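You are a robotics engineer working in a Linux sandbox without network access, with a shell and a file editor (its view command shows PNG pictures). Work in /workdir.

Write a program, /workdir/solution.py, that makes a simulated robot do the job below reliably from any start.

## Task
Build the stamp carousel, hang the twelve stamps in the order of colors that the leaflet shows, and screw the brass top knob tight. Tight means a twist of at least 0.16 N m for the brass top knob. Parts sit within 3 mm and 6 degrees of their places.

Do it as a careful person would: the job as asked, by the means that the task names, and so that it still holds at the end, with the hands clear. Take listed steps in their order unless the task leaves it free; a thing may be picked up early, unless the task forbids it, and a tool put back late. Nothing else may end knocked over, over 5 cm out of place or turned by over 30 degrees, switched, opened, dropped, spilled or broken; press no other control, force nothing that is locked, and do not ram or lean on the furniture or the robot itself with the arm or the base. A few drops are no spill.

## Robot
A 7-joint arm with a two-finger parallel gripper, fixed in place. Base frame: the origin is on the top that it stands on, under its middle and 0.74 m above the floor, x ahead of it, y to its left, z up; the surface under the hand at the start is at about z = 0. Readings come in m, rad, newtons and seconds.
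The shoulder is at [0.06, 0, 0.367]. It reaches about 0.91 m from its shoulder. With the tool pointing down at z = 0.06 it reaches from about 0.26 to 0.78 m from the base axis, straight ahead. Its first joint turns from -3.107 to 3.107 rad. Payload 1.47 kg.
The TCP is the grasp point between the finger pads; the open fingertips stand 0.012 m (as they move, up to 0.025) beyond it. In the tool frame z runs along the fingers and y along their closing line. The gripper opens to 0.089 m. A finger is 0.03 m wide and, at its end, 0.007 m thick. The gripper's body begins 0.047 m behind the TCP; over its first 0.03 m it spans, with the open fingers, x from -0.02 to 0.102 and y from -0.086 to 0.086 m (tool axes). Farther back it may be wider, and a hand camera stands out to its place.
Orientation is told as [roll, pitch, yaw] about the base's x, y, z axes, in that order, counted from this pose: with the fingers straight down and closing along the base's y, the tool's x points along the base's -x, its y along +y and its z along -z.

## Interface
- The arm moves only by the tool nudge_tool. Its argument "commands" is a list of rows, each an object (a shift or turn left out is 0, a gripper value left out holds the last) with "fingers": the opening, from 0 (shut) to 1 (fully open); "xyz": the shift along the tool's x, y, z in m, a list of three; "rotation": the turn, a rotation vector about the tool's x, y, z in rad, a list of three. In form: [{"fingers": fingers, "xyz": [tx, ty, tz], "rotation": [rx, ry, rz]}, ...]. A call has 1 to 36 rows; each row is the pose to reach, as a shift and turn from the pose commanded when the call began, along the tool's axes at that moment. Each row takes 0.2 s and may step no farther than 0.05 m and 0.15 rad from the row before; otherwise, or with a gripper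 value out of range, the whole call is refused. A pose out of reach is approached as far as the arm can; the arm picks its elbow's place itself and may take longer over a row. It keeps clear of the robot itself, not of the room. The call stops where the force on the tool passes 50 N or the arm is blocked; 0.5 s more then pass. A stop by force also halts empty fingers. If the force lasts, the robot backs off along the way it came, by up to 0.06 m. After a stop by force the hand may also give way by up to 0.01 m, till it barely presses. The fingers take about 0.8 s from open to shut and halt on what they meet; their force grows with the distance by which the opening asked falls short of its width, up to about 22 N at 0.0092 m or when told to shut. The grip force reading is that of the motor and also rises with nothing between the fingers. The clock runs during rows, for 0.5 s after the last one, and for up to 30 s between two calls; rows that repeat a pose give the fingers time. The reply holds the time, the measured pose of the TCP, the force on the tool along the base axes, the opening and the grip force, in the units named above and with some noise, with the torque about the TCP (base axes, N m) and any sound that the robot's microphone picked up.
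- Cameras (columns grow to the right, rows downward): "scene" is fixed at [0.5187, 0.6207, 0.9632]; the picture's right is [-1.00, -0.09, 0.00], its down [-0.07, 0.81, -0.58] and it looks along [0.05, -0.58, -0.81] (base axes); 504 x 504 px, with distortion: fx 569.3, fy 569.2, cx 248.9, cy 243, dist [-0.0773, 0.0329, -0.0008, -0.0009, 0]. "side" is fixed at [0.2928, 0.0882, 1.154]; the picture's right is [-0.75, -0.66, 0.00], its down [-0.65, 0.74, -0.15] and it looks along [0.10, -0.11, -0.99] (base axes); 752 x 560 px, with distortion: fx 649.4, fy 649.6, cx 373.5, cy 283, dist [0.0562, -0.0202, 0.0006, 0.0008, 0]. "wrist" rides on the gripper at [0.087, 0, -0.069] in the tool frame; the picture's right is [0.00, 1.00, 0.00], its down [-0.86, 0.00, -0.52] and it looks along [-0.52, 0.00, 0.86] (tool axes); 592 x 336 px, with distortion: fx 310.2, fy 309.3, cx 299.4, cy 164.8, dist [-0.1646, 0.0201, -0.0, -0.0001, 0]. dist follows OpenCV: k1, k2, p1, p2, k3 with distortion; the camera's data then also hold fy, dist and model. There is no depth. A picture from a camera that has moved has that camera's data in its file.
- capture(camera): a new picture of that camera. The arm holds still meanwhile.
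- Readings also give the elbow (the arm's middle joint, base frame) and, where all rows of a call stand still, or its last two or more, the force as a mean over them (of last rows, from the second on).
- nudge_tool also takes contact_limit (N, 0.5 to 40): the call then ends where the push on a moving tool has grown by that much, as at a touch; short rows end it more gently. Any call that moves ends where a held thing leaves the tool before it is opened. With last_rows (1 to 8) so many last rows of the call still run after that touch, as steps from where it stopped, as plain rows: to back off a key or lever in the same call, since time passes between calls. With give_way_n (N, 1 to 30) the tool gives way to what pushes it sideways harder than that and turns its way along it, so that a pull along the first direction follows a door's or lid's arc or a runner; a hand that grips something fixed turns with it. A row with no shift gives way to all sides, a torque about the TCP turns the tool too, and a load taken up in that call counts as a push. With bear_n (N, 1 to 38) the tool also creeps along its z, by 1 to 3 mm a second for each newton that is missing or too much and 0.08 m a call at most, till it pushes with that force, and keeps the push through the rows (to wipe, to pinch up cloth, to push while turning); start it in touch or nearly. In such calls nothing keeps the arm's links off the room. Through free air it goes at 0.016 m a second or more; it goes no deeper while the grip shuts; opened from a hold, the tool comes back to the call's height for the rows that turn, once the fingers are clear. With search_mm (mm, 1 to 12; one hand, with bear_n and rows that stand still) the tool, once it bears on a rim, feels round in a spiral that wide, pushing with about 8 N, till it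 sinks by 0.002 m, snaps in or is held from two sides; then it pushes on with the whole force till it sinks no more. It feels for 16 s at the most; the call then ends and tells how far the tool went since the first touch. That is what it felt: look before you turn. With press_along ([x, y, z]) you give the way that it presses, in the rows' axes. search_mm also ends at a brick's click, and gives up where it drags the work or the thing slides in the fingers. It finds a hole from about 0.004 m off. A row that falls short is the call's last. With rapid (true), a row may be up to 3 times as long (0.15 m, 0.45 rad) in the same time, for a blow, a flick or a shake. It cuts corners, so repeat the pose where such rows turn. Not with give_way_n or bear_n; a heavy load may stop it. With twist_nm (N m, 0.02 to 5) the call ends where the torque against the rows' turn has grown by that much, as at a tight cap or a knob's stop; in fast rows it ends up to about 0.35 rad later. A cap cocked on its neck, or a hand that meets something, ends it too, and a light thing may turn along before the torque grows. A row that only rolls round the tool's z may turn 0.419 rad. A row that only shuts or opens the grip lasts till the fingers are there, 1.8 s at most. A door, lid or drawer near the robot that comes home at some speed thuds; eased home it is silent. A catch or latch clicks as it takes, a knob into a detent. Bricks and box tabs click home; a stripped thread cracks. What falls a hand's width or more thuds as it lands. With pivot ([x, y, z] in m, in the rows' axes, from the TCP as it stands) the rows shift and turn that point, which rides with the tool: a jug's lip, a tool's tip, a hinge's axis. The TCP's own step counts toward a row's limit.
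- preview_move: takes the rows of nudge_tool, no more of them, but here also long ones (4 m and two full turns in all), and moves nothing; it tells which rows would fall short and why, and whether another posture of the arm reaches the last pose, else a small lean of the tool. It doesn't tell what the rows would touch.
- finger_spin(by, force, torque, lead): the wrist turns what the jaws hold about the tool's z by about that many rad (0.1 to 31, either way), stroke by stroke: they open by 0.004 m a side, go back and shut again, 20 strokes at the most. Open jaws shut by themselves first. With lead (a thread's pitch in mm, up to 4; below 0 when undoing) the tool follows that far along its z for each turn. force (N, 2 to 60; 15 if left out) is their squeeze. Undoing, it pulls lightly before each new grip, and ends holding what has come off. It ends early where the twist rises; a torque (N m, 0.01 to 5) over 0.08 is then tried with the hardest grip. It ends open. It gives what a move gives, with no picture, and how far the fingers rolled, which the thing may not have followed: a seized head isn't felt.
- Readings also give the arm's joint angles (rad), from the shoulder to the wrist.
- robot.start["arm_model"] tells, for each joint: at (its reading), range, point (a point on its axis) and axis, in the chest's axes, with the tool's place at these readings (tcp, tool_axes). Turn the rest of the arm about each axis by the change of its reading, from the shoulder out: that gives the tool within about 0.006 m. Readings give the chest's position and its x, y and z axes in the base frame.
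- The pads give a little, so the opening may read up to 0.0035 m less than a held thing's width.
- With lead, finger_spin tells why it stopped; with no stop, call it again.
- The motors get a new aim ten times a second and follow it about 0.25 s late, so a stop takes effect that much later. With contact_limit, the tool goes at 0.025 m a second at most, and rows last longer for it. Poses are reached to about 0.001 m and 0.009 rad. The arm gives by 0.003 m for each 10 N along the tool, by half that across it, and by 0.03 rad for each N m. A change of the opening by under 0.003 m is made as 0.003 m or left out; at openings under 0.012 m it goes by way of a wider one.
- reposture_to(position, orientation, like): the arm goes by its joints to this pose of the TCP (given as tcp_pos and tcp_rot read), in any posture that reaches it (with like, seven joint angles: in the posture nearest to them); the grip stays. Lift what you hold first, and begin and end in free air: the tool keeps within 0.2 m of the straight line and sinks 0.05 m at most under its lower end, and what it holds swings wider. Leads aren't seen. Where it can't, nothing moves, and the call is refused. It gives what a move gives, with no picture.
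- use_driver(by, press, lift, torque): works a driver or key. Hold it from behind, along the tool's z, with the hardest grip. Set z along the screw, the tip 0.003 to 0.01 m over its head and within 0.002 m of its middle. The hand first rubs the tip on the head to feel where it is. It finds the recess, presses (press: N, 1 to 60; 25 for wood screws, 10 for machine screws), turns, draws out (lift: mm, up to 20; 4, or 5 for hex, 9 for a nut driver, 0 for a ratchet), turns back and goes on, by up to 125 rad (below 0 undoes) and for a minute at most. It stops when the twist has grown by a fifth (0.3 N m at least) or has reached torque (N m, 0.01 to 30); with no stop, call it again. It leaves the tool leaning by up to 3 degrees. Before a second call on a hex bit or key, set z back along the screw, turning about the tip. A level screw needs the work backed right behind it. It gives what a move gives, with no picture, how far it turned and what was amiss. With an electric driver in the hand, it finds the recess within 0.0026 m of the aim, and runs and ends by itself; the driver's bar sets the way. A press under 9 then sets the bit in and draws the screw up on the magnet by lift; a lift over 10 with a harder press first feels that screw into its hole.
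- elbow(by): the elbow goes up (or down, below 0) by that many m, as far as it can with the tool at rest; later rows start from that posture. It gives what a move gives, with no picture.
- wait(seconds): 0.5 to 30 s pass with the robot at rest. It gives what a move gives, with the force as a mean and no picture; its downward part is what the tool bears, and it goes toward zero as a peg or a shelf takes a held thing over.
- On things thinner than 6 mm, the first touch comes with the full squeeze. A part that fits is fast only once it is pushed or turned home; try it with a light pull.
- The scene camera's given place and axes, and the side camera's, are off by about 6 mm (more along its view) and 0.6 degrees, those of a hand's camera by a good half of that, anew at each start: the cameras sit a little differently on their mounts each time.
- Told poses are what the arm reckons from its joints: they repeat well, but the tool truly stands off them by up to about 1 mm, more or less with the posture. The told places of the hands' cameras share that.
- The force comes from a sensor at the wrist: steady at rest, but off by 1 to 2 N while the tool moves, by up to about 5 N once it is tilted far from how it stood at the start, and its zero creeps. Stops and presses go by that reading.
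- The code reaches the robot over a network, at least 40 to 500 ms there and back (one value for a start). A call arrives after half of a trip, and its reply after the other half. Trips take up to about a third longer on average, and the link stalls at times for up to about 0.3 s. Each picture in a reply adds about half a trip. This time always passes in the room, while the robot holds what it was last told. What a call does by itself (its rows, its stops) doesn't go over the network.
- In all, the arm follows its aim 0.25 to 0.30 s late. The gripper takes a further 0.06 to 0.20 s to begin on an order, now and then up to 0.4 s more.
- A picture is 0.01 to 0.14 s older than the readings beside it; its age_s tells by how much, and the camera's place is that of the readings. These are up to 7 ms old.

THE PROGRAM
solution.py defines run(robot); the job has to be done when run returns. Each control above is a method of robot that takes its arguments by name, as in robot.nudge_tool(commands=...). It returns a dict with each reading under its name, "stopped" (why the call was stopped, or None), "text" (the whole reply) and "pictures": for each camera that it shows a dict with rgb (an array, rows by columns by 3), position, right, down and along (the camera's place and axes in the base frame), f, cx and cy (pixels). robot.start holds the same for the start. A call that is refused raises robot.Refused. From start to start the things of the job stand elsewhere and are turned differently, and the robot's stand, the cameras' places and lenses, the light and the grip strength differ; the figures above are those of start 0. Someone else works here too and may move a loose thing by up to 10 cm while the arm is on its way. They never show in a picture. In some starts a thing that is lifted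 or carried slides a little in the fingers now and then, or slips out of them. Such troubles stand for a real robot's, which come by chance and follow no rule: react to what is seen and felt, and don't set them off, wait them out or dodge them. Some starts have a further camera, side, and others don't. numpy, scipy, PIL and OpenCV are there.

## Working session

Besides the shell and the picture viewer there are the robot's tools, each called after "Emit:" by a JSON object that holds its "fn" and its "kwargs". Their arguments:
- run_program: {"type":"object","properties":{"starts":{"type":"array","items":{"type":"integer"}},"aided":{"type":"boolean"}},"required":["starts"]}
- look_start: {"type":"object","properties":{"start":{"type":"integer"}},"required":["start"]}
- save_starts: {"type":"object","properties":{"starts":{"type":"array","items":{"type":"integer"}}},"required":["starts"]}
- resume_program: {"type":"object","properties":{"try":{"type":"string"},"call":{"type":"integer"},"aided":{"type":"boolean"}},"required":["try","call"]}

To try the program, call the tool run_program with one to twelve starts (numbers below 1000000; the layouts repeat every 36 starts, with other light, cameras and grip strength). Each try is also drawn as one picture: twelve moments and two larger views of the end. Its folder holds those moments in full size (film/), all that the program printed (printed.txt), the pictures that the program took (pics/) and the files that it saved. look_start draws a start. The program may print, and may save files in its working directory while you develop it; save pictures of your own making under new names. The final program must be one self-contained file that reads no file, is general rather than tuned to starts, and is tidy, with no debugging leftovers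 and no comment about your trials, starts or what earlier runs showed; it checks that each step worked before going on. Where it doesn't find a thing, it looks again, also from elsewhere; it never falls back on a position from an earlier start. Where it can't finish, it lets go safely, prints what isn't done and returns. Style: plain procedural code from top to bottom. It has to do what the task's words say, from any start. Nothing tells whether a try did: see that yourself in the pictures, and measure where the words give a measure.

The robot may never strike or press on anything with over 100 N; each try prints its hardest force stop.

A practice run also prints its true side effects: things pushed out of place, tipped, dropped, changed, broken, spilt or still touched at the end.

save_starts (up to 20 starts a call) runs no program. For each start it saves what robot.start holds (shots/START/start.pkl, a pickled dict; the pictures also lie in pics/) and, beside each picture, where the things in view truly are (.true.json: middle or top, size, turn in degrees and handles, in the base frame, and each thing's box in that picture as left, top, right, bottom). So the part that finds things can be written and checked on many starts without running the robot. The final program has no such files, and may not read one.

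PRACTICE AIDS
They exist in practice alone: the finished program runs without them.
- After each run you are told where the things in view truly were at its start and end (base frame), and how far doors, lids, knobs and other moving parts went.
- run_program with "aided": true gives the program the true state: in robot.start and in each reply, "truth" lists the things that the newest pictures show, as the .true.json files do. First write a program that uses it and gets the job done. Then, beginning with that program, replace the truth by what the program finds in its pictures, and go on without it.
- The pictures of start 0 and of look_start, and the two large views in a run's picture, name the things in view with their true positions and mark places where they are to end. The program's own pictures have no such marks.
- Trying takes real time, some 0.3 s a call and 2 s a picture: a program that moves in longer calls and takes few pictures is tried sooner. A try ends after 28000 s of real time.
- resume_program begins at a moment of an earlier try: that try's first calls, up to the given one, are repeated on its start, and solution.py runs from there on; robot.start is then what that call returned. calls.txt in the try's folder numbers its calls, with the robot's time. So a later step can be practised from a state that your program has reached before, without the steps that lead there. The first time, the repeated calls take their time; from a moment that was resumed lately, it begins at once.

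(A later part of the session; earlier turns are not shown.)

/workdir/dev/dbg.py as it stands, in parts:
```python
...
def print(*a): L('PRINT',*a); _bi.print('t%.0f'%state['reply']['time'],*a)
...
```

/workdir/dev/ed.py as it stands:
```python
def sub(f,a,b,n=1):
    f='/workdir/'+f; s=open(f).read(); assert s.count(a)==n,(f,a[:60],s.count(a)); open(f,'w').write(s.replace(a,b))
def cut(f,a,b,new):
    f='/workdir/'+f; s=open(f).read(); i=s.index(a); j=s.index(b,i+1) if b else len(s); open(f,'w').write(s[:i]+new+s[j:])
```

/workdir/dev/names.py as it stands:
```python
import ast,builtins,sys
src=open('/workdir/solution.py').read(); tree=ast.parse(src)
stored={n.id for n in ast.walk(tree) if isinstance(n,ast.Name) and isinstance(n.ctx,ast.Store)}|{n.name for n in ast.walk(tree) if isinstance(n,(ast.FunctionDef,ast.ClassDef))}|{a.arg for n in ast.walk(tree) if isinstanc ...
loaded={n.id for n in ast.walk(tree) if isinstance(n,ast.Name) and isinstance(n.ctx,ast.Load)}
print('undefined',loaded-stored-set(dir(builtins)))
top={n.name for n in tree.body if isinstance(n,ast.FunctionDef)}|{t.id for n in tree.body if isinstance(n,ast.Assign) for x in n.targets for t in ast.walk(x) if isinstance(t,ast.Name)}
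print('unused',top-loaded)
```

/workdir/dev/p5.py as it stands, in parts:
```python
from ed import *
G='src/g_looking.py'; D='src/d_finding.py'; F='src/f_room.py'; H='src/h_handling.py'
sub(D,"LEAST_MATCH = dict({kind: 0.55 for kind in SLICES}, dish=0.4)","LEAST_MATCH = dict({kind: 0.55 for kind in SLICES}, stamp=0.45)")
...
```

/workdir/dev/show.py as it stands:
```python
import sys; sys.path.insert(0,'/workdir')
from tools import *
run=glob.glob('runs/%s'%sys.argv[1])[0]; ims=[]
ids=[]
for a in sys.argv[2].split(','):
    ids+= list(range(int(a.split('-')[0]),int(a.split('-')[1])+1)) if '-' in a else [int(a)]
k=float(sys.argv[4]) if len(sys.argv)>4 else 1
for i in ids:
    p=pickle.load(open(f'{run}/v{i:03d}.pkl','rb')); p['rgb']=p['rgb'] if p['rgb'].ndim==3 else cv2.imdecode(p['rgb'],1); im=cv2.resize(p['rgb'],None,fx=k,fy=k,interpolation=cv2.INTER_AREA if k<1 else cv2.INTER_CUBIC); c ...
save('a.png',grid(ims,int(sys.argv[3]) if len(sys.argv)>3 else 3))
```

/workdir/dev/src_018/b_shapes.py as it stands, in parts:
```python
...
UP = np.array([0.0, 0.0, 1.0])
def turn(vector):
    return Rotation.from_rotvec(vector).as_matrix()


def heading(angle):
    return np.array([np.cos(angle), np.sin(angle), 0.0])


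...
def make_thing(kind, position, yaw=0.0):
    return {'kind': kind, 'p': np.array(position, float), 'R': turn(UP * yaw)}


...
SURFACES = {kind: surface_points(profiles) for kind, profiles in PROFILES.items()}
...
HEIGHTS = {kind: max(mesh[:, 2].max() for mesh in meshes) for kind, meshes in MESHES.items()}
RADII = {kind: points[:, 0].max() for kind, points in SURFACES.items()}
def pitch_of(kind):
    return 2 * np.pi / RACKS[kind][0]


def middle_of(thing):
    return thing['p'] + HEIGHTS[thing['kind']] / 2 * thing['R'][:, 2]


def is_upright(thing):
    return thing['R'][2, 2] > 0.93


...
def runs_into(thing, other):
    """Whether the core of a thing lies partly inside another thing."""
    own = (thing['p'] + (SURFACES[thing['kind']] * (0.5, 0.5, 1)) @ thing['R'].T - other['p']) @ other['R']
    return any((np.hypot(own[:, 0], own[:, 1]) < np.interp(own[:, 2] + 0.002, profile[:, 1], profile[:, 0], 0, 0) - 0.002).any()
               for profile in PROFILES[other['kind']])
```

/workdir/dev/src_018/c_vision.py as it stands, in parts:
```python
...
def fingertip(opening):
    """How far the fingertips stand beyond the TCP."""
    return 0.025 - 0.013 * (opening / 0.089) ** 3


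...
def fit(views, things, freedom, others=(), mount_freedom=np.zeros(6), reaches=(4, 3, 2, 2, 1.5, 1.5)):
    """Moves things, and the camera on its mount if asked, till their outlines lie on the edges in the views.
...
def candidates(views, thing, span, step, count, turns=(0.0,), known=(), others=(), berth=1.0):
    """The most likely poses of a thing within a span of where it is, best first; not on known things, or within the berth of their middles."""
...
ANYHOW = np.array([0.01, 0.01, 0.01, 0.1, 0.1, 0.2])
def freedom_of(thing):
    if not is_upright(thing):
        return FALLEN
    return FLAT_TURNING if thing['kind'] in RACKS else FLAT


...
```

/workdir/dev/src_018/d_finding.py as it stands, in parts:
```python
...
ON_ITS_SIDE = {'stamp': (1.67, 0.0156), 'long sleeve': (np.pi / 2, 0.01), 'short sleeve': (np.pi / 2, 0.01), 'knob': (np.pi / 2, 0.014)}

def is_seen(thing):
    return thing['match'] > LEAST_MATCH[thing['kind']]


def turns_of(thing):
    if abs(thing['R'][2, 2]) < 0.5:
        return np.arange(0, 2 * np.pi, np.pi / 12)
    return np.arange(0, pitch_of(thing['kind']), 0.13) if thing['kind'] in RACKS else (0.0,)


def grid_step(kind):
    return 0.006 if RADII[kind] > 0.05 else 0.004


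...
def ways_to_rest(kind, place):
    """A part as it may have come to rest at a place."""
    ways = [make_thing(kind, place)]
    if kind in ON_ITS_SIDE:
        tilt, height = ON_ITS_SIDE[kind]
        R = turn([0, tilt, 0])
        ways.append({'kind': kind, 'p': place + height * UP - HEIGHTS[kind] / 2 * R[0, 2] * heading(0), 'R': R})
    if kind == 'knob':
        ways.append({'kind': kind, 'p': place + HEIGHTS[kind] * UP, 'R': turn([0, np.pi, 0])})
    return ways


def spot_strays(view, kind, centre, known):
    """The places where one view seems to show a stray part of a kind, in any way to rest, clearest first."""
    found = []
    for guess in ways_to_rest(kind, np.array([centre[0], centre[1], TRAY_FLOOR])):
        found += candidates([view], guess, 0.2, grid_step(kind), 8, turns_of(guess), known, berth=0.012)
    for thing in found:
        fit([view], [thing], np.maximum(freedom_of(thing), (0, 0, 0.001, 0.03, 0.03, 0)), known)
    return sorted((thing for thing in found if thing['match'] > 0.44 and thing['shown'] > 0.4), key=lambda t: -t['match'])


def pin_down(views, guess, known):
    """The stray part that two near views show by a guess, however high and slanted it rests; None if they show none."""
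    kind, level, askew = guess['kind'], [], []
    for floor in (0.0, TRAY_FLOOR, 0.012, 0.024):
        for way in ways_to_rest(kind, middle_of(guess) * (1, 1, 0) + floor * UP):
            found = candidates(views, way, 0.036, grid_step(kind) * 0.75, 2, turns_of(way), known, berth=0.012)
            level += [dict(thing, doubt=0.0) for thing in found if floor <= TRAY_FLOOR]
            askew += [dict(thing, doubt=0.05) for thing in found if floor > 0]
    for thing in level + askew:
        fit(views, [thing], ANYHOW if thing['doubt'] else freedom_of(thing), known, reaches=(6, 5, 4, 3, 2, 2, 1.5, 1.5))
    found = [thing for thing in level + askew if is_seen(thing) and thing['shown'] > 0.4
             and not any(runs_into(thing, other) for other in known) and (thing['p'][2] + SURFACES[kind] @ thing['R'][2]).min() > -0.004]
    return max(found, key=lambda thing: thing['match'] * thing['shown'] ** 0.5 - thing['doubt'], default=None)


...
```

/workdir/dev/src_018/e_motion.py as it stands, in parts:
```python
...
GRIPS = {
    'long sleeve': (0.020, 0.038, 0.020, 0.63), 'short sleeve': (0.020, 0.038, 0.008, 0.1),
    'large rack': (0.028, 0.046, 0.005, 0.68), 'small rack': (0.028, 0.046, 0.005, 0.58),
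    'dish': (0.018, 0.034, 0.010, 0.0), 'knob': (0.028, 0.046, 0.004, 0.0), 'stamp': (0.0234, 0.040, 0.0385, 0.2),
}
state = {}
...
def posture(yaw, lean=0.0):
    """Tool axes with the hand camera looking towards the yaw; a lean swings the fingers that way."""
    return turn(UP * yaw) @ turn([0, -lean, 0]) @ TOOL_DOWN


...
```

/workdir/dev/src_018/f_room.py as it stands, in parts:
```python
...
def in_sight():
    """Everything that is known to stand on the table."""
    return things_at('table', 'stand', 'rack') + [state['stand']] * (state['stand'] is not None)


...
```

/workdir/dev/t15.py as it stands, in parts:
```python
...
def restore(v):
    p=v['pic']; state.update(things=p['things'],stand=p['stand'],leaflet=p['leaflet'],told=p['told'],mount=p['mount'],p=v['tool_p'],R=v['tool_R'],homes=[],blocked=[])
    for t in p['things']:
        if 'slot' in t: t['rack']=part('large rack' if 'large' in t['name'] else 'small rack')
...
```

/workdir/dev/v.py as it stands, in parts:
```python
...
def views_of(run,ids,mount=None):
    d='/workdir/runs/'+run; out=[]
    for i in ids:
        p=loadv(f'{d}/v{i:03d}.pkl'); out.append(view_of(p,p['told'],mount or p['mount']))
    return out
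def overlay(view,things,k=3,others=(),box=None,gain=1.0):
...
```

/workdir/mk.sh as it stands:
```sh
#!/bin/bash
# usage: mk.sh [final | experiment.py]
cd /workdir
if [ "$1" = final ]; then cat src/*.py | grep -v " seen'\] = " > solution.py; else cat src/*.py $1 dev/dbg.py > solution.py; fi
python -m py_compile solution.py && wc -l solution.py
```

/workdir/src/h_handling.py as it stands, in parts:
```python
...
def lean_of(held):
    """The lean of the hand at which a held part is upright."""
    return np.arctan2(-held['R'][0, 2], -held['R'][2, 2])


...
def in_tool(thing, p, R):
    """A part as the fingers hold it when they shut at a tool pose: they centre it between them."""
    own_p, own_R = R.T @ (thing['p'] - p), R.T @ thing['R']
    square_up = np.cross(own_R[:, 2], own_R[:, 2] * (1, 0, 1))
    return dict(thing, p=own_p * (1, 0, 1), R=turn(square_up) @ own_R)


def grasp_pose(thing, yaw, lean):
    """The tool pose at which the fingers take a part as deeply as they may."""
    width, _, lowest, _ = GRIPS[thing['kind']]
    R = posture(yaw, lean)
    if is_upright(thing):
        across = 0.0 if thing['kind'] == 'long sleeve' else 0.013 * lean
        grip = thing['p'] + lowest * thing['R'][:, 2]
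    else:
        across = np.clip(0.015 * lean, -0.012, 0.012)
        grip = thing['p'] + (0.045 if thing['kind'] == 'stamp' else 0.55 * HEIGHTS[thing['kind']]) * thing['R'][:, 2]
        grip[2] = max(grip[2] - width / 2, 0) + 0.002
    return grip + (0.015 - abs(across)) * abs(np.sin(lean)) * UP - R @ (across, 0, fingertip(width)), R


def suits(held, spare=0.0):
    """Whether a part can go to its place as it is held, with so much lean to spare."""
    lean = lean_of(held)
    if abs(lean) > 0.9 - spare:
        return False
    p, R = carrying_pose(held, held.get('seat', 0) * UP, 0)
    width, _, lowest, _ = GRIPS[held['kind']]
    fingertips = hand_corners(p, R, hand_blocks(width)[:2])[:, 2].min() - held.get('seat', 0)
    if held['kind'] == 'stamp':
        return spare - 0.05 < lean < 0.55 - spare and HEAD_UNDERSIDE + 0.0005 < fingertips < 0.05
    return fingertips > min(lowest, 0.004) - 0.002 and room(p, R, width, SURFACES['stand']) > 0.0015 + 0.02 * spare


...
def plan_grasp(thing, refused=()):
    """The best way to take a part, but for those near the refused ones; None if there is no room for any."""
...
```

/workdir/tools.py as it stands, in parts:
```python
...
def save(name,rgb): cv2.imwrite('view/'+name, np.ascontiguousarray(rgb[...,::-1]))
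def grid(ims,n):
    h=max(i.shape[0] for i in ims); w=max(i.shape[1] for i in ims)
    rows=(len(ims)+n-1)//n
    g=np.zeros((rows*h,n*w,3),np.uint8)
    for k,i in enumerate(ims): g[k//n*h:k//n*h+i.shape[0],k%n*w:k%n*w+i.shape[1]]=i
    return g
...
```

View /workdir/view/a.png

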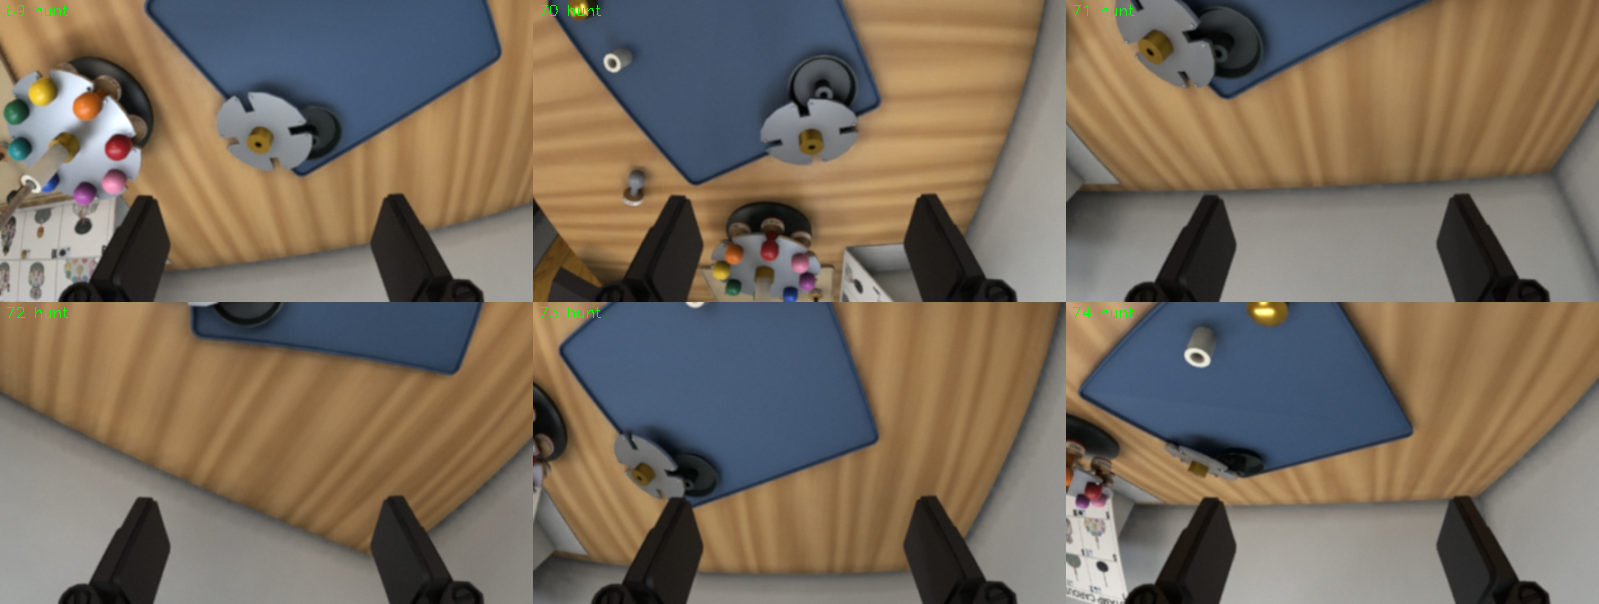

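```bash
cd /workdir/dev && cat > t44.py <<'E'
from t15 import *
vs=views_of('018_start32',(69,70)); restore(vs[0])
for v in vs:
    print([ (t['name'],t['centre'],t.get('tilt')) for t in v['pic']['truth'] if 'small' in t['name']])
known=in_sight(); kind='small rack'; centre=np.array([0.6388,0.0553,0])
for v in vs:
    t0=time.time()
    f=candidates([v],make_thing(kind,[*centre[:2],0.004]),0.2,grid_step(kind),8,turns_of(make_thing(kind,centre)),known,berth=0.012)
    for t in f[:4]:
        a=dict(t); fit([v],[a],np.maximum(freedom_of(a),(0,0,.001,.03,.03,0)),known)
        b=dict(t); fit([v],[b],ANYHOW,known,reaches=(10,8,6,5,4,3,2,2,1.5,1.5))
        print(' level',t['p'],round(t['score'],2),round(a['match'],2),'| anyhow',b['p'],round(b['match'],2),b['R'][:,2])
    print(time.time()-t0); t0=time.time()
    f=[]
    for phase in np.arange(0,pitch_of(kind),0.26):
        g={'kind':kind,'p':np.array([*centre[:2],0.02]),'R':turn([0,0.28,0])@turn(UP*phase)}
        f+=candidates([v],g,0.2,grid_step(kind),2,np.arange(0,2*np.pi,np.pi/3),known,berth=0.012)
    f.sort(key=lambda t:-t['score'])
    for t in f[:5]:
        b=dict(t); fit([v],[b],ANYHOW,known,reaches=(6,5,4,3,2,2,1.5,1.5))
        print(' tilted',t['p'],round(t['score'],2),'| anyhow',b['p'],round(b['match'],2),b['R'][:,2])
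    print(time.time()-t0)
E
python t44.py; cd ..; python dev/show.py 018_start12 91-96 3 0.9
```

```text
[('small stamp rack', [0.637, 0.04, 0.027], 18)]
[('small stamp rack', [0.637, 0.04, 0.027], 18)]
 level [0.6388 0.0313 0.004 ] 0.3 0.34 | anyhow [0.6385 0.0427 0.0173] 0.8 [-0.173  -0.2644  0.9488]
 level [ 0.7288 -0.1607  0.004 ] 0.27 0.22 | anyhow [ 0.7409 -0.1689  0.006 ] 0.28 [ 0.1871 -0.1101  0.9761]
 level [ 0.8428 -0.0647  0.004 ] 0.24 0.23 | anyhow [ 0.851  -0.0672  0.0122] 0.2 [ 0.2458 -0.1802  0.9524]
 level [ 0.7648 -0.1427  0.004 ] 0.24 0.18 | anyhow [ 0.7744 -0.1403  0.0133] 0.25 [ 0.2835 -0.1399  0.9487]
0.6914634704589844
 tilted [0.6369 0.0457 0.02  ] 0.47 | anyhow [0.6384 0.0429 0.0176] 0.82 [-0.1732 -0.2653  0.9485]
 tilted [0.6369 0.0457 0.02  ] 0.45 | anyhow [0.6384 0.0428 0.0175] 0.79 [-0.1741 -0.2657  0.9482]
 tilted [0.6369 0.0457 0.02  ] 0.42 | anyhow [0.6382 0.0441 0.0181] 0.61 [-0.1766 -0.2471  0.9528]
 tilted [0.6369 0.0457 0.02  ] 0.42 | anyhow [0.6384 0.0429 0.0176] 0.81 [-0.1733 -0.2654  0.9484]
 tilted [0.6369 0.0457 0.02  ] 0.41 | anyhow [0.6381 0.0442 0.0182] 0.51 [-0.1757 -0.2466  0.953 ]
1.6238112449645996
 level [0.6328 0.0373 0.004 ] 0.27 0.35 | anyhow [0.6367 0.0414 0.0147] 0.83 [-0.1774 -0.2594  0.9493]
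 level [ 0.8008 -0.0887  0.004 ] 0.27 0.1 | anyhow [ 0.7985 -0.0767  0.0163] 0.13 [-0.0719 -0.0654  0.9953]
 level [ 0.7768 -0.1187  0.004 ] 0.26 0.11 | anyhow [ 0.7712 -0.1129  0.0066] 0.13 [-0.1123 -0.0041  0.9937]
 level [ 0.7408 -0.1547  0.004 ] 0.25 0.16 | anyhow [ 0.7461 -0.1571  0.0067] 0.18 [ 0.2381 -0.03    0.9708]
0.9698033332824707
 tilted [0.6429 0.0457 0.02  ] 0.35 | anyhow [0.637  0.0417 0.0154] 0.8 [-0.1781 -0.2613  0.9487]
 tilted [0.6429 0.0457 0.02  ] 0.35 | anyhow [0.6371 0.0418 0.0156] 0.82 [-0.1783 -0.2614  0.9486]
 tilted [0.6429 0.0457 0.02  ] 0.31 | anyhow [0.6373 0.042  0.0148] 0.64 [-0.1664 -0.2475  0.9545]
 tilted [ 0.5349 -0.0923  0.02  ] 0.3 | anyhow [ 0.5343 -0.0884  0.0213] 0.19 [-0.1582 -0.2038  0.9661]
 tilted [ 0.7689 -0.1103  0.02  ] 0.3 | anyhow [ 0.7631 -0.1076  0.0193] 0.14 [-0.1916 -0.207   0.9594]
1.6221897602081299
```

View /workdir/view/a.png

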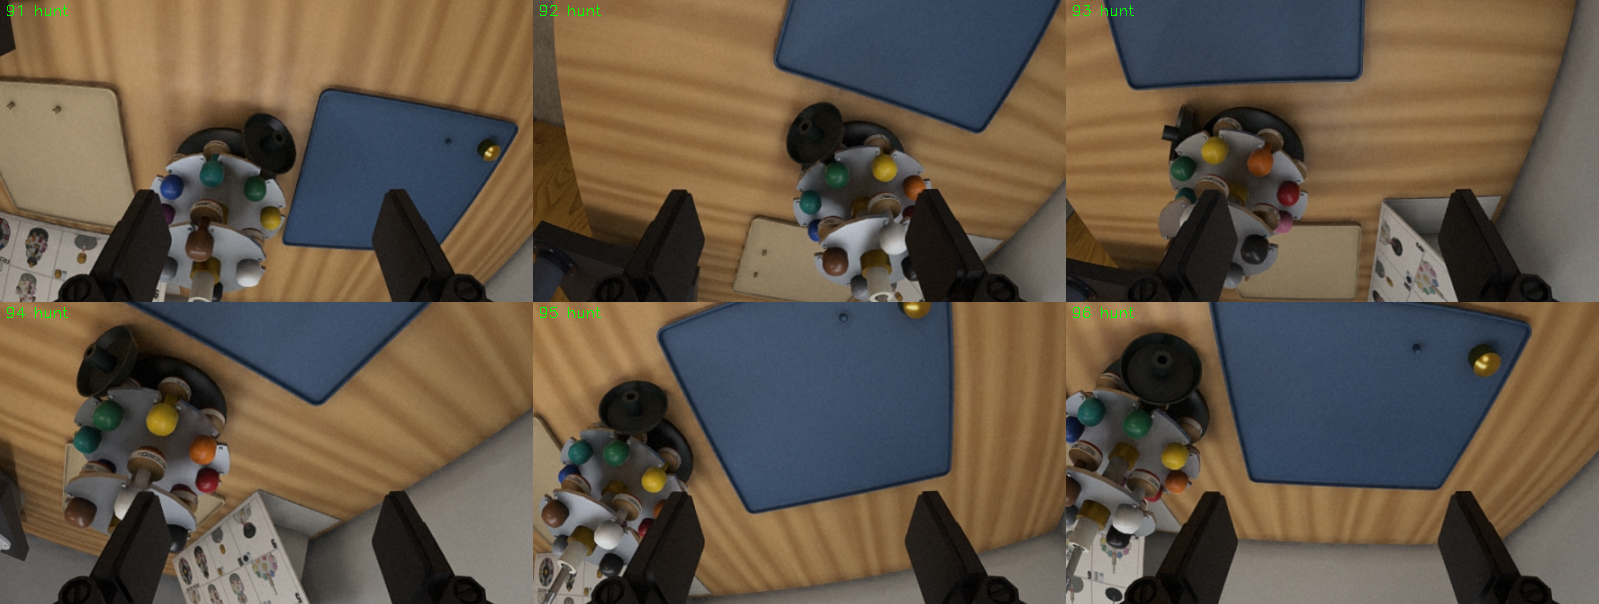

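```bash
cd /workdir/dev && python - <<'E'
from ed import *
sub('src/d_finding.py',"""    if abs(thing['R'][2, 2]) < 0.5:
        return np.arange(0, 2 * np.pi, np.pi / 12)""","""    if abs(thing['R'][2, 2]) < 0.99:
        return np.arange(0, 2 * np.pi, np.pi / 12)""")
sub('src/d_finding.py','''    """A part as it may have come to rest at a place."""''','''    """A part as it may have come to rest at a place: upright, on its side or, if it is flat, leaning on something."""''')
sub('src/d_finding.py',"""R[0, 2] * heading(0), 'R': R})
""","""R[0, 2] * heading(0), 'R': R})
    else:
        ways += [{'kind': kind, 'p': place + RADII[kind] * np.sin(tilt) * UP, 'R': turn([0, tilt, 0])} for tilt in (0.3, 0.65, 1.0)]
""")
sub('src/d_finding.py',"""        fit([view], [thing], np.maximum(freedom_of(thing), (0, 0, 0.001, 0.03, 0.03, 0)), known)
""","""        leeway = np.maximum(freedom_of(thing), (0, 0, 0.001, 0.03, 0.03, 0)) if kind in ON_ITS_SIDE else ANYHOW
        fit([view], [thing], leeway, known, reaches=(4, 3, 2, 2, 1.5, 1.5) if kind in ON_ITS_SIDE else WIDE_REACHES)
""")
sub('src/d_finding.py',"reaches=(6, 5, 4, 3, 2, 2, 1.5, 1.5))","reaches=WIDE_REACHES)")
sub('src/d_finding.py',"""

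def is_seen(thing):""","""WIDE_REACHES = (8, 6, 5, 4, 3, 2, 2, 1.5, 1.5)


def is_seen(thing):""")
E
cat > t45.py <<'E'
from t15 import *
for run,ids,kind,centre in (('018_start32',(69,70),'small rack',[0.6388,0.0553,0]),('018_start12',(91,92),'dish',[0.229,0.471,0]),('018_start12',(95,96),'dish',[0.229,0.471,0])):
    vs=views_of(run,ids); restore(vs[0]); known=in_sight()
    print([ (t['name'],t['centre'],t.get('tilt')) for t in vs[0]['pic']['truth'] if kind.split()[0] in t['name']])
    G=[]
    for v in vs:
        t0=time.time(); g=spot_strays(v,kind,np.array(centre),known); G+=g
        print([(middle_of(t).round(3),round(t['match'],2),t['R'][:,2].round(2)) for t in g[:4]],len(g),round(time.time()-t0,1))
    if G:
        t0=time.time(); f=pin_down(vs,max(G,key=lambda t:t['match']),known)
        print('pinned',f and (middle_of(f),f['match'],f['shown'],f['R'][:,2]),round(time.time()-t0,1))
E
python t45.py
```

```text
[('small stamp rack', [0.637, 0.04, 0.027], 18)]
[(array([0.637, 0.04 , 0.027]), np.float32(0.8), array([-0.17, -0.26,  0.95])), (array([0.637, 0.04 , 0.027]), np.float32(0.79), array([-0.17, -0.27,  0.95])), (array([ 0.778, -0.139,  0.039]), np.float32(0.67), array([ 0.4 , -0.4 ,  0.83]))] 3 4.1
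[(array([0.635, 0.039, 0.024]), np.float32(0.84), array([-0.18, -0.26,  0.95])), (array([0.635, 0.039, 0.025]), np.float32(0.82), array([-0.18, -0.26,  0.95])), (array([ 0.572, -0.118,  0.044]), np.float32(0.59), array([-0.43, -0.44,  0.79])), (array([ 0.548, -0.13 ,  0.047]), np.float32(0.58), array([-0.44, -0.38,  0.81]))] 5 4.3
pinned (array([0.6365, 0.0403, 0.0271]), np.float32(0.7963842), 1.0, array([-0.1764, -0.2658,  0.9477])) 4.3
[]
[] 0 6.2
[] 0 6.6
[]
[(array([0.207, 0.326, 0.04 ]), np.float32(0.47), array([ 0.13, -0.6 ,  0.79]))] 1 6.4
[(array([0.278, 0.489, 0.044]), np.float32(0.56), array([ 0.32, -0.79,  0.52])), (array([0.227, 0.483, 0.041]), np.float32(0.48), array([-0.57,  0.52,  0.63])), (array([0.222, 0.487, 0.05 ]), np.float32(0.45), array([-0.57,  0.63,  0.52])), (array([0.233, 0.48 , 0.039]), np.float32(0.44), array([0.05, 0.3 , 0.95]))] 4 6.2
pinned None 5.5
```

```bash
cd /workdir/dev && cat > t46.py <<'E'
from t15 import *
vs=views_of('018_start12',(91,92,95,96)); restore(vs[0]); known=in_sight(); print(state['stand']['p'])
found=[]
for tilt in (0.65,0.8,1.0,1.2):
    g={'kind':'dish','p':np.array([0.26,0.48,0.038*np.sin(tilt)]),'R':turn([0,tilt,0])}
    found+=candidates(vs,g,0.08,0.004,2,turns_of(g),known,berth=0.012)
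for t in found:
    fit(vs,[t],ANYHOW,known,reaches=WIDE_REACHES); print(t['p'],round(t['score'],2),round(t['match'],2),t['shown'],t['R'][:,2],any(runs_into(t,o) for o in known),(t['p'][2] + SURFACES['dish'] @ t['R'][2]).min())
b=max(found,key=lambda t:t['match'])
for v in vs:
    c=dict(b); fit([v],[c],ANYHOW,known); print(c['match'],c['shown'])
TL.save('a.png',TL.grid([cv2.resize(overlay(v,[b],4,known,'auto',2.0),(400,400)) for v in vs],4))
E
python t46.py
```

```text
[0.3115 0.4244 0.    ]
[0.2398 0.4707 0.0231] 0.32 0.42 0.9176470588235294 [-0.5833  0.4975  0.6421] False -0.0017666879572347423
[0.1686 0.4481 0.0214] 0.23 0.13 0.8070628768303187 [ 0.0568 -0.5937  0.8027] False 0.0020430198397036366
[0.2387 0.472  0.0278] 0.33 0.35 0.9186676994577847 [-0.5213  0.5521  0.6507] False 0.003191335558298994
[0.1531 0.4608 0.03  ] 0.26 0.13 0.7158469945355191 [ 0.0223 -0.7216  0.692 ] False 0.006503486926037194
[0.2383 0.4718 0.0286] 0.32 0.4 0.9547581903276131 [-0.5989  0.5544  0.5779] False 0.002161660515632241
[0.2797 0.4956 0.0295] 0.25 0.34 0.5858369098712446 [ 0.2209 -0.7339  0.6423] True 0.004630639530690987
[0.2439 0.471  0.0295] 0.39 0.65 0.9661716171617162 [-0.7642  0.4968  0.4114] False 4.746004788547947e-06
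[0.3646 0.4606 0.0354] 0.25 0.0 0.0 [-0.     -0.932   0.3624] True 0.004710650808196749
0.64041275 0.9380165289256198
0.7146647 0.9425287356321839
0.64746577 1.003257328990228
0.70388174 0.9757281553398058
```

View /workdir/view/a.png

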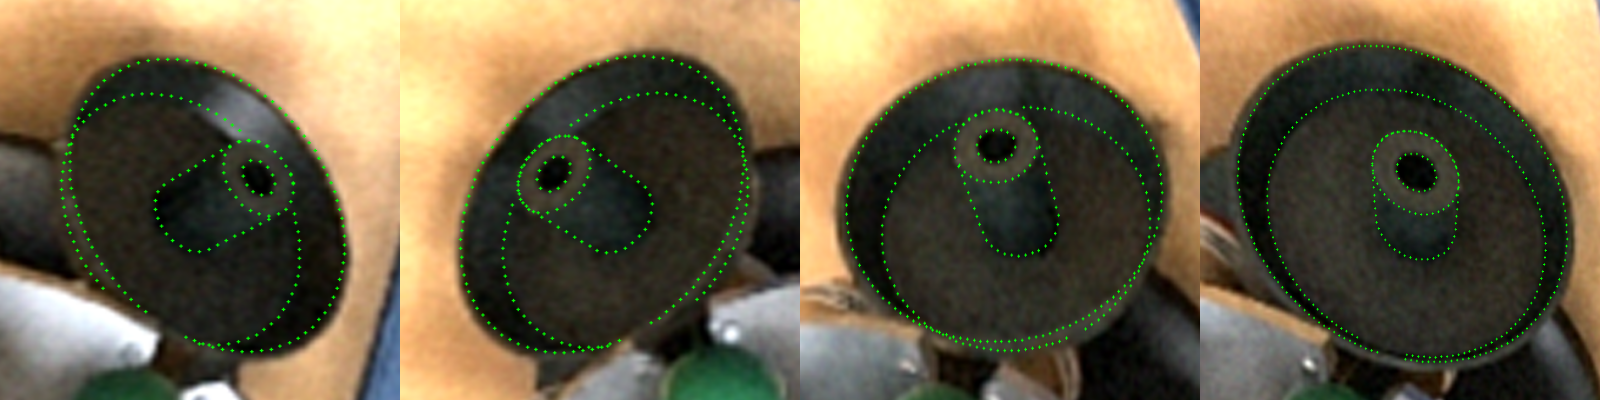

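```bash
cd /workdir/dev && python - <<'E'
from ed import *
sub('src/d_finding.py',"for tilt in (0.3, 0.65, 1.0)]","for tilt in (0.3, 0.6, 0.9, 1.15)]")
cut('src/h_handling.py',"def grasp_pose(","def suits(",'''def grasp_pose(thing, yaw, lean):
    """The tool pose at which the fingers take a part as deeply as they may."""
    width, _, lowest, _ = GRIPS[thing['kind']]
    R, axis = posture(yaw, lean), thing['R'][:, 2]
    if is_upright(thing) or thing['kind'] not in ON_ITS_SIDE:
        up, lean = axis, -np.arcsin(R[:, 0] @ axis)
        across = 0.0 if thing['kind'] == 'long sleeve' else 0.013 * lean
        grip = thing['p'] + lowest * axis
    else:
        up, across = UP, np.clip(0.015 * lean, -0.012, 0.012)
        grip = thing['p'] + (0.045 if thing['kind'] == 'stamp' else 0.55 * HEIGHTS[thing['kind']]) * axis
        grip[2] = max(grip[2] - width / 2, 0) + 0.002
    return grip + (0.015 - abs(across)) * abs(np.sin(lean)) * up - R @ (across, 0, fingertip(width)), R


''')
E
cat >> t45.py <<'E'
        if f:
            th=[t for t in state['things'] if t['kind']==kind][0]; th.update(p=f['p'],R=f['R'],where='table')
            pl=plan_grasp(th); print(pl and {k:x for k,x in pl.items() if k not in('poses','thing')})
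            if pl:
                h=in_tool(th,*pl['poses'][0]); print('lean_of',lean_of(h),suits(h),pl['poses'][0][0])
E
python t45.py
```

```text
[('small stamp rack', [0.637, 0.04, 0.027], 18)]
[(array([0.731, 0.114, 0.057]), np.float32(0.82), array([ 0.74, -0.28,  0.61])), (array([0.753, 0.166, 0.054]), np.float32(0.8), array([ 0.74, -0.28,  0.61])), (array([0.637, 0.04 , 0.027]), np.float32(0.8), array([-0.17, -0.26,  0.95])), (array([0.637, 0.04 , 0.027]), np.float32(0.79), array([-0.17, -0.27,  0.95]))] 12 4.1
[(array([0.635, 0.039, 0.024]), np.float32(0.84), array([-0.18, -0.26,  0.95])), (array([0.635, 0.039, 0.025]), np.float32(0.82), array([-0.18, -0.26,  0.95])), (array([ 0.533, -0.162,  0.066]), np.float32(0.78), array([-0.86,  0.24,  0.45])), (array([0.538, 0.041, 0.056]), np.float32(0.62), array([-0.51, -0.52,  0.69]))] 10 4.2
pinned (array([0.6365, 0.0403, 0.0271]), np.float32(0.7963842), 1.0, array([-0.1764, -0.2658,  0.9477])) 5.1
{'cost': np.float64(0.8027101522179699), 'yaw': np.float64(-2.4758656024287395), 'lean': np.float64(0.2799999999999999), 'opening': 0.046, 'room': np.float64(0.017711535068194124)}
lean_of 0.5893657123658662 True [0.6363 0.0402 0.0521]
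[]
[(array([0.225, 0.478, 0.047]), np.float32(0.52), array([ 0.67, -0.68,  0.3 ]))] 1 6.3
[(array([0.232, 0.485, 0.048]), np.float32(0.69), array([-0.78,  0.49,  0.39]))] 1 6.6
pinned (array([0.2336, 0.4777, 0.0352]), np.float32(0.6160788), 0.9471544715447154, array([-0.7696,  0.4948,  0.4036])) 5.9
{'cost': np.float64(0.8809444578991776), 'yaw': np.float64(5.7117849528270455), 'lean': np.float64(0.7499999999999998), 'opening': 0.03, 'room': np.float64(0.01317251323149698)}
lean_of -0.405390618948445 True [0.2158 0.4891 0.05  ]
[]
[(array([0.231, 0.488, 0.048]), np.float32(0.65), array([-0.77,  0.51,  0.39])), (array([0.232, 0.484, 0.043]), np.float32(0.63), array([-0.76,  0.49,  0.42]))] 2 6.6
[(array([0.231, 0.482, 0.041]), np.float32(0.64), array([-0.78,  0.47,  0.42])), (array([0.279, 0.488, 0.042]), np.float32(0.5), array([ 0.3 , -0.77,  0.56])), (array([0.231, 0.484, 0.039]), np.float32(0.46), array([-0.75,  0.27,  0.6 ])), (array([0.233, 0.48 , 0.039]), np.float32(0.44), array([0.05, 0.3 , 0.95]))] 4 6.4
pinned (array([0.2334, 0.4779, 0.0352]), np.float32(0.6816152), 0.9805825242718447, array([-0.7605,  0.4969,  0.418 ])) 6.3
{'cost': np.float64(0.8515014860856229), 'yaw': np.float64(5.704478557506442), 'lean': np.float64(0.7499999999999998), 'opening': 0.03, 'room': np.float64(0.013122381278715935)}
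lean_of -0.3895917813703678 True [0.2159 0.4894 0.0501]
```

```bash
cd /workdir/dev && python - <<'E'
from ed import *
sub('src/d_finding.py',"""        ways += [{'kind': kind, 'p': place + RADII[kind] * np.sin(tilt) * UP, 'R': turn([0, tilt, 0])} for tilt in (0.3, 0.6, 0.9, 1.15)]
""","""        rises = {tilt: RADII[kind] * np.sin(tilt) for tilt in (0.3, 0.6, 0.9, 1.15)}
        ways += [{'kind': kind, 'p': place + rise * UP, 'R': turn([0, tilt, 0])} for tilt, rise in rises.items() if rise < 0.036]
""")
E
python t45.py; cd ..; ./mk.sh; python dev/names.py
```

```text
[('small stamp rack', [0.637, 0.04, 0.027], 18)]
[(array([0.637, 0.04 , 0.027]), np.float32(0.8), array([-0.17, -0.26,  0.95])), (array([0.637, 0.04 , 0.027]), np.float32(0.79), array([-0.17, -0.27,  0.95])), (array([ 0.779, -0.139,  0.038]), np.float32(0.67), array([ 0.4 , -0.4 ,  0.83])), (array([ 0.822, -0.097,  0.038]), np.float32(0.64), array([ 0.4 , -0.4 ,  0.83]))] 7 2.2
[(array([0.635, 0.039, 0.024]), np.float32(0.84), array([-0.18, -0.26,  0.95])), (array([0.635, 0.039, 0.025]), np.float32(0.82), array([-0.18, -0.26,  0.95])), (array([ 0.57 , -0.121,  0.042]), np.float32(0.6), array([-0.44, -0.44,  0.79])), (array([ 0.547, -0.131,  0.046]), np.float32(0.57), array([-0.44, -0.37,  0.81]))] 5 2.4
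pinned (array([0.6365, 0.0403, 0.0271]), np.float32(0.7963842), 1.0, array([-0.1764, -0.2658,  0.9477])) 3.0
{'cost': np.float64(0.8027101522179699), 'yaw': np.float64(-2.4758656024287395), 'lean': np.float64(0.2799999999999999), 'opening': 0.046, 'room': np.float64(0.017711535068194124)}
lean_of 0.5893657123658662 True [0.6363 0.0402 0.0521]
[]
[(array([0.225, 0.478, 0.047]), np.float32(0.52), array([ 0.67, -0.68,  0.3 ]))] 1 5.9
[(array([0.232, 0.485, 0.048]), np.float32(0.69), array([-0.78,  0.49,  0.39]))] 1 6.2
pinned (array([0.2336, 0.4777, 0.0352]), np.float32(0.6160788), 0.9471544715447154, array([-0.7696,  0.4948,  0.4036])) 5.6
{'cost': np.float64(0.8809444578991776), 'yaw': np.float64(5.7117849528270455), 'lean': np.float64(0.7499999999999998), 'opening': 0.03, 'room': np.float64(0.01317251323149698)}
lean_of -0.405390618948445 True [0.2158 0.4891 0.05  ]
[]
[(array([0.231, 0.488, 0.048]), np.float32(0.65), array([-0.77,  0.51,  0.39])), (array([0.232, 0.484, 0.043]), np.float32(0.63), array([-0.76,  0.49,  0.42]))] 2 6.0
[(array([0.231, 0.482, 0.041]), np.float32(0.64), array([-0.78,  0.47,  0.42])), (array([0.279, 0.488, 0.042]), np.float32(0.5), array([ 0.3 , -0.77,  0.56])), (array([0.231, 0.484, 0.039]), np.float32(0.46), array([-0.75,  0.27,  0.6 ])), (array([0.233, 0.48 , 0.039]), np.float32(0.44), array([0.05, 0.3 , 0.95]))] 4 5.8
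pinned (array([0.2334, 0.4779, 0.0352]), np.float32(0.6816152), 0.9805825242718447, array([-0.7605,  0.4969,  0.418 ])) 6.0
{'cost': np.float64(0.8515014860856229), 'yaw': np.float64(5.704478557506442), 'lean': np.float64(0.7499999999999998), 'opening': 0.03, 'room': np.float64(0.013122381278715935)}
lean_of -0.3895917813703678 True [0.2159 0.4894 0.0501]
1882 solution.py
undefined set()
unused set()
```

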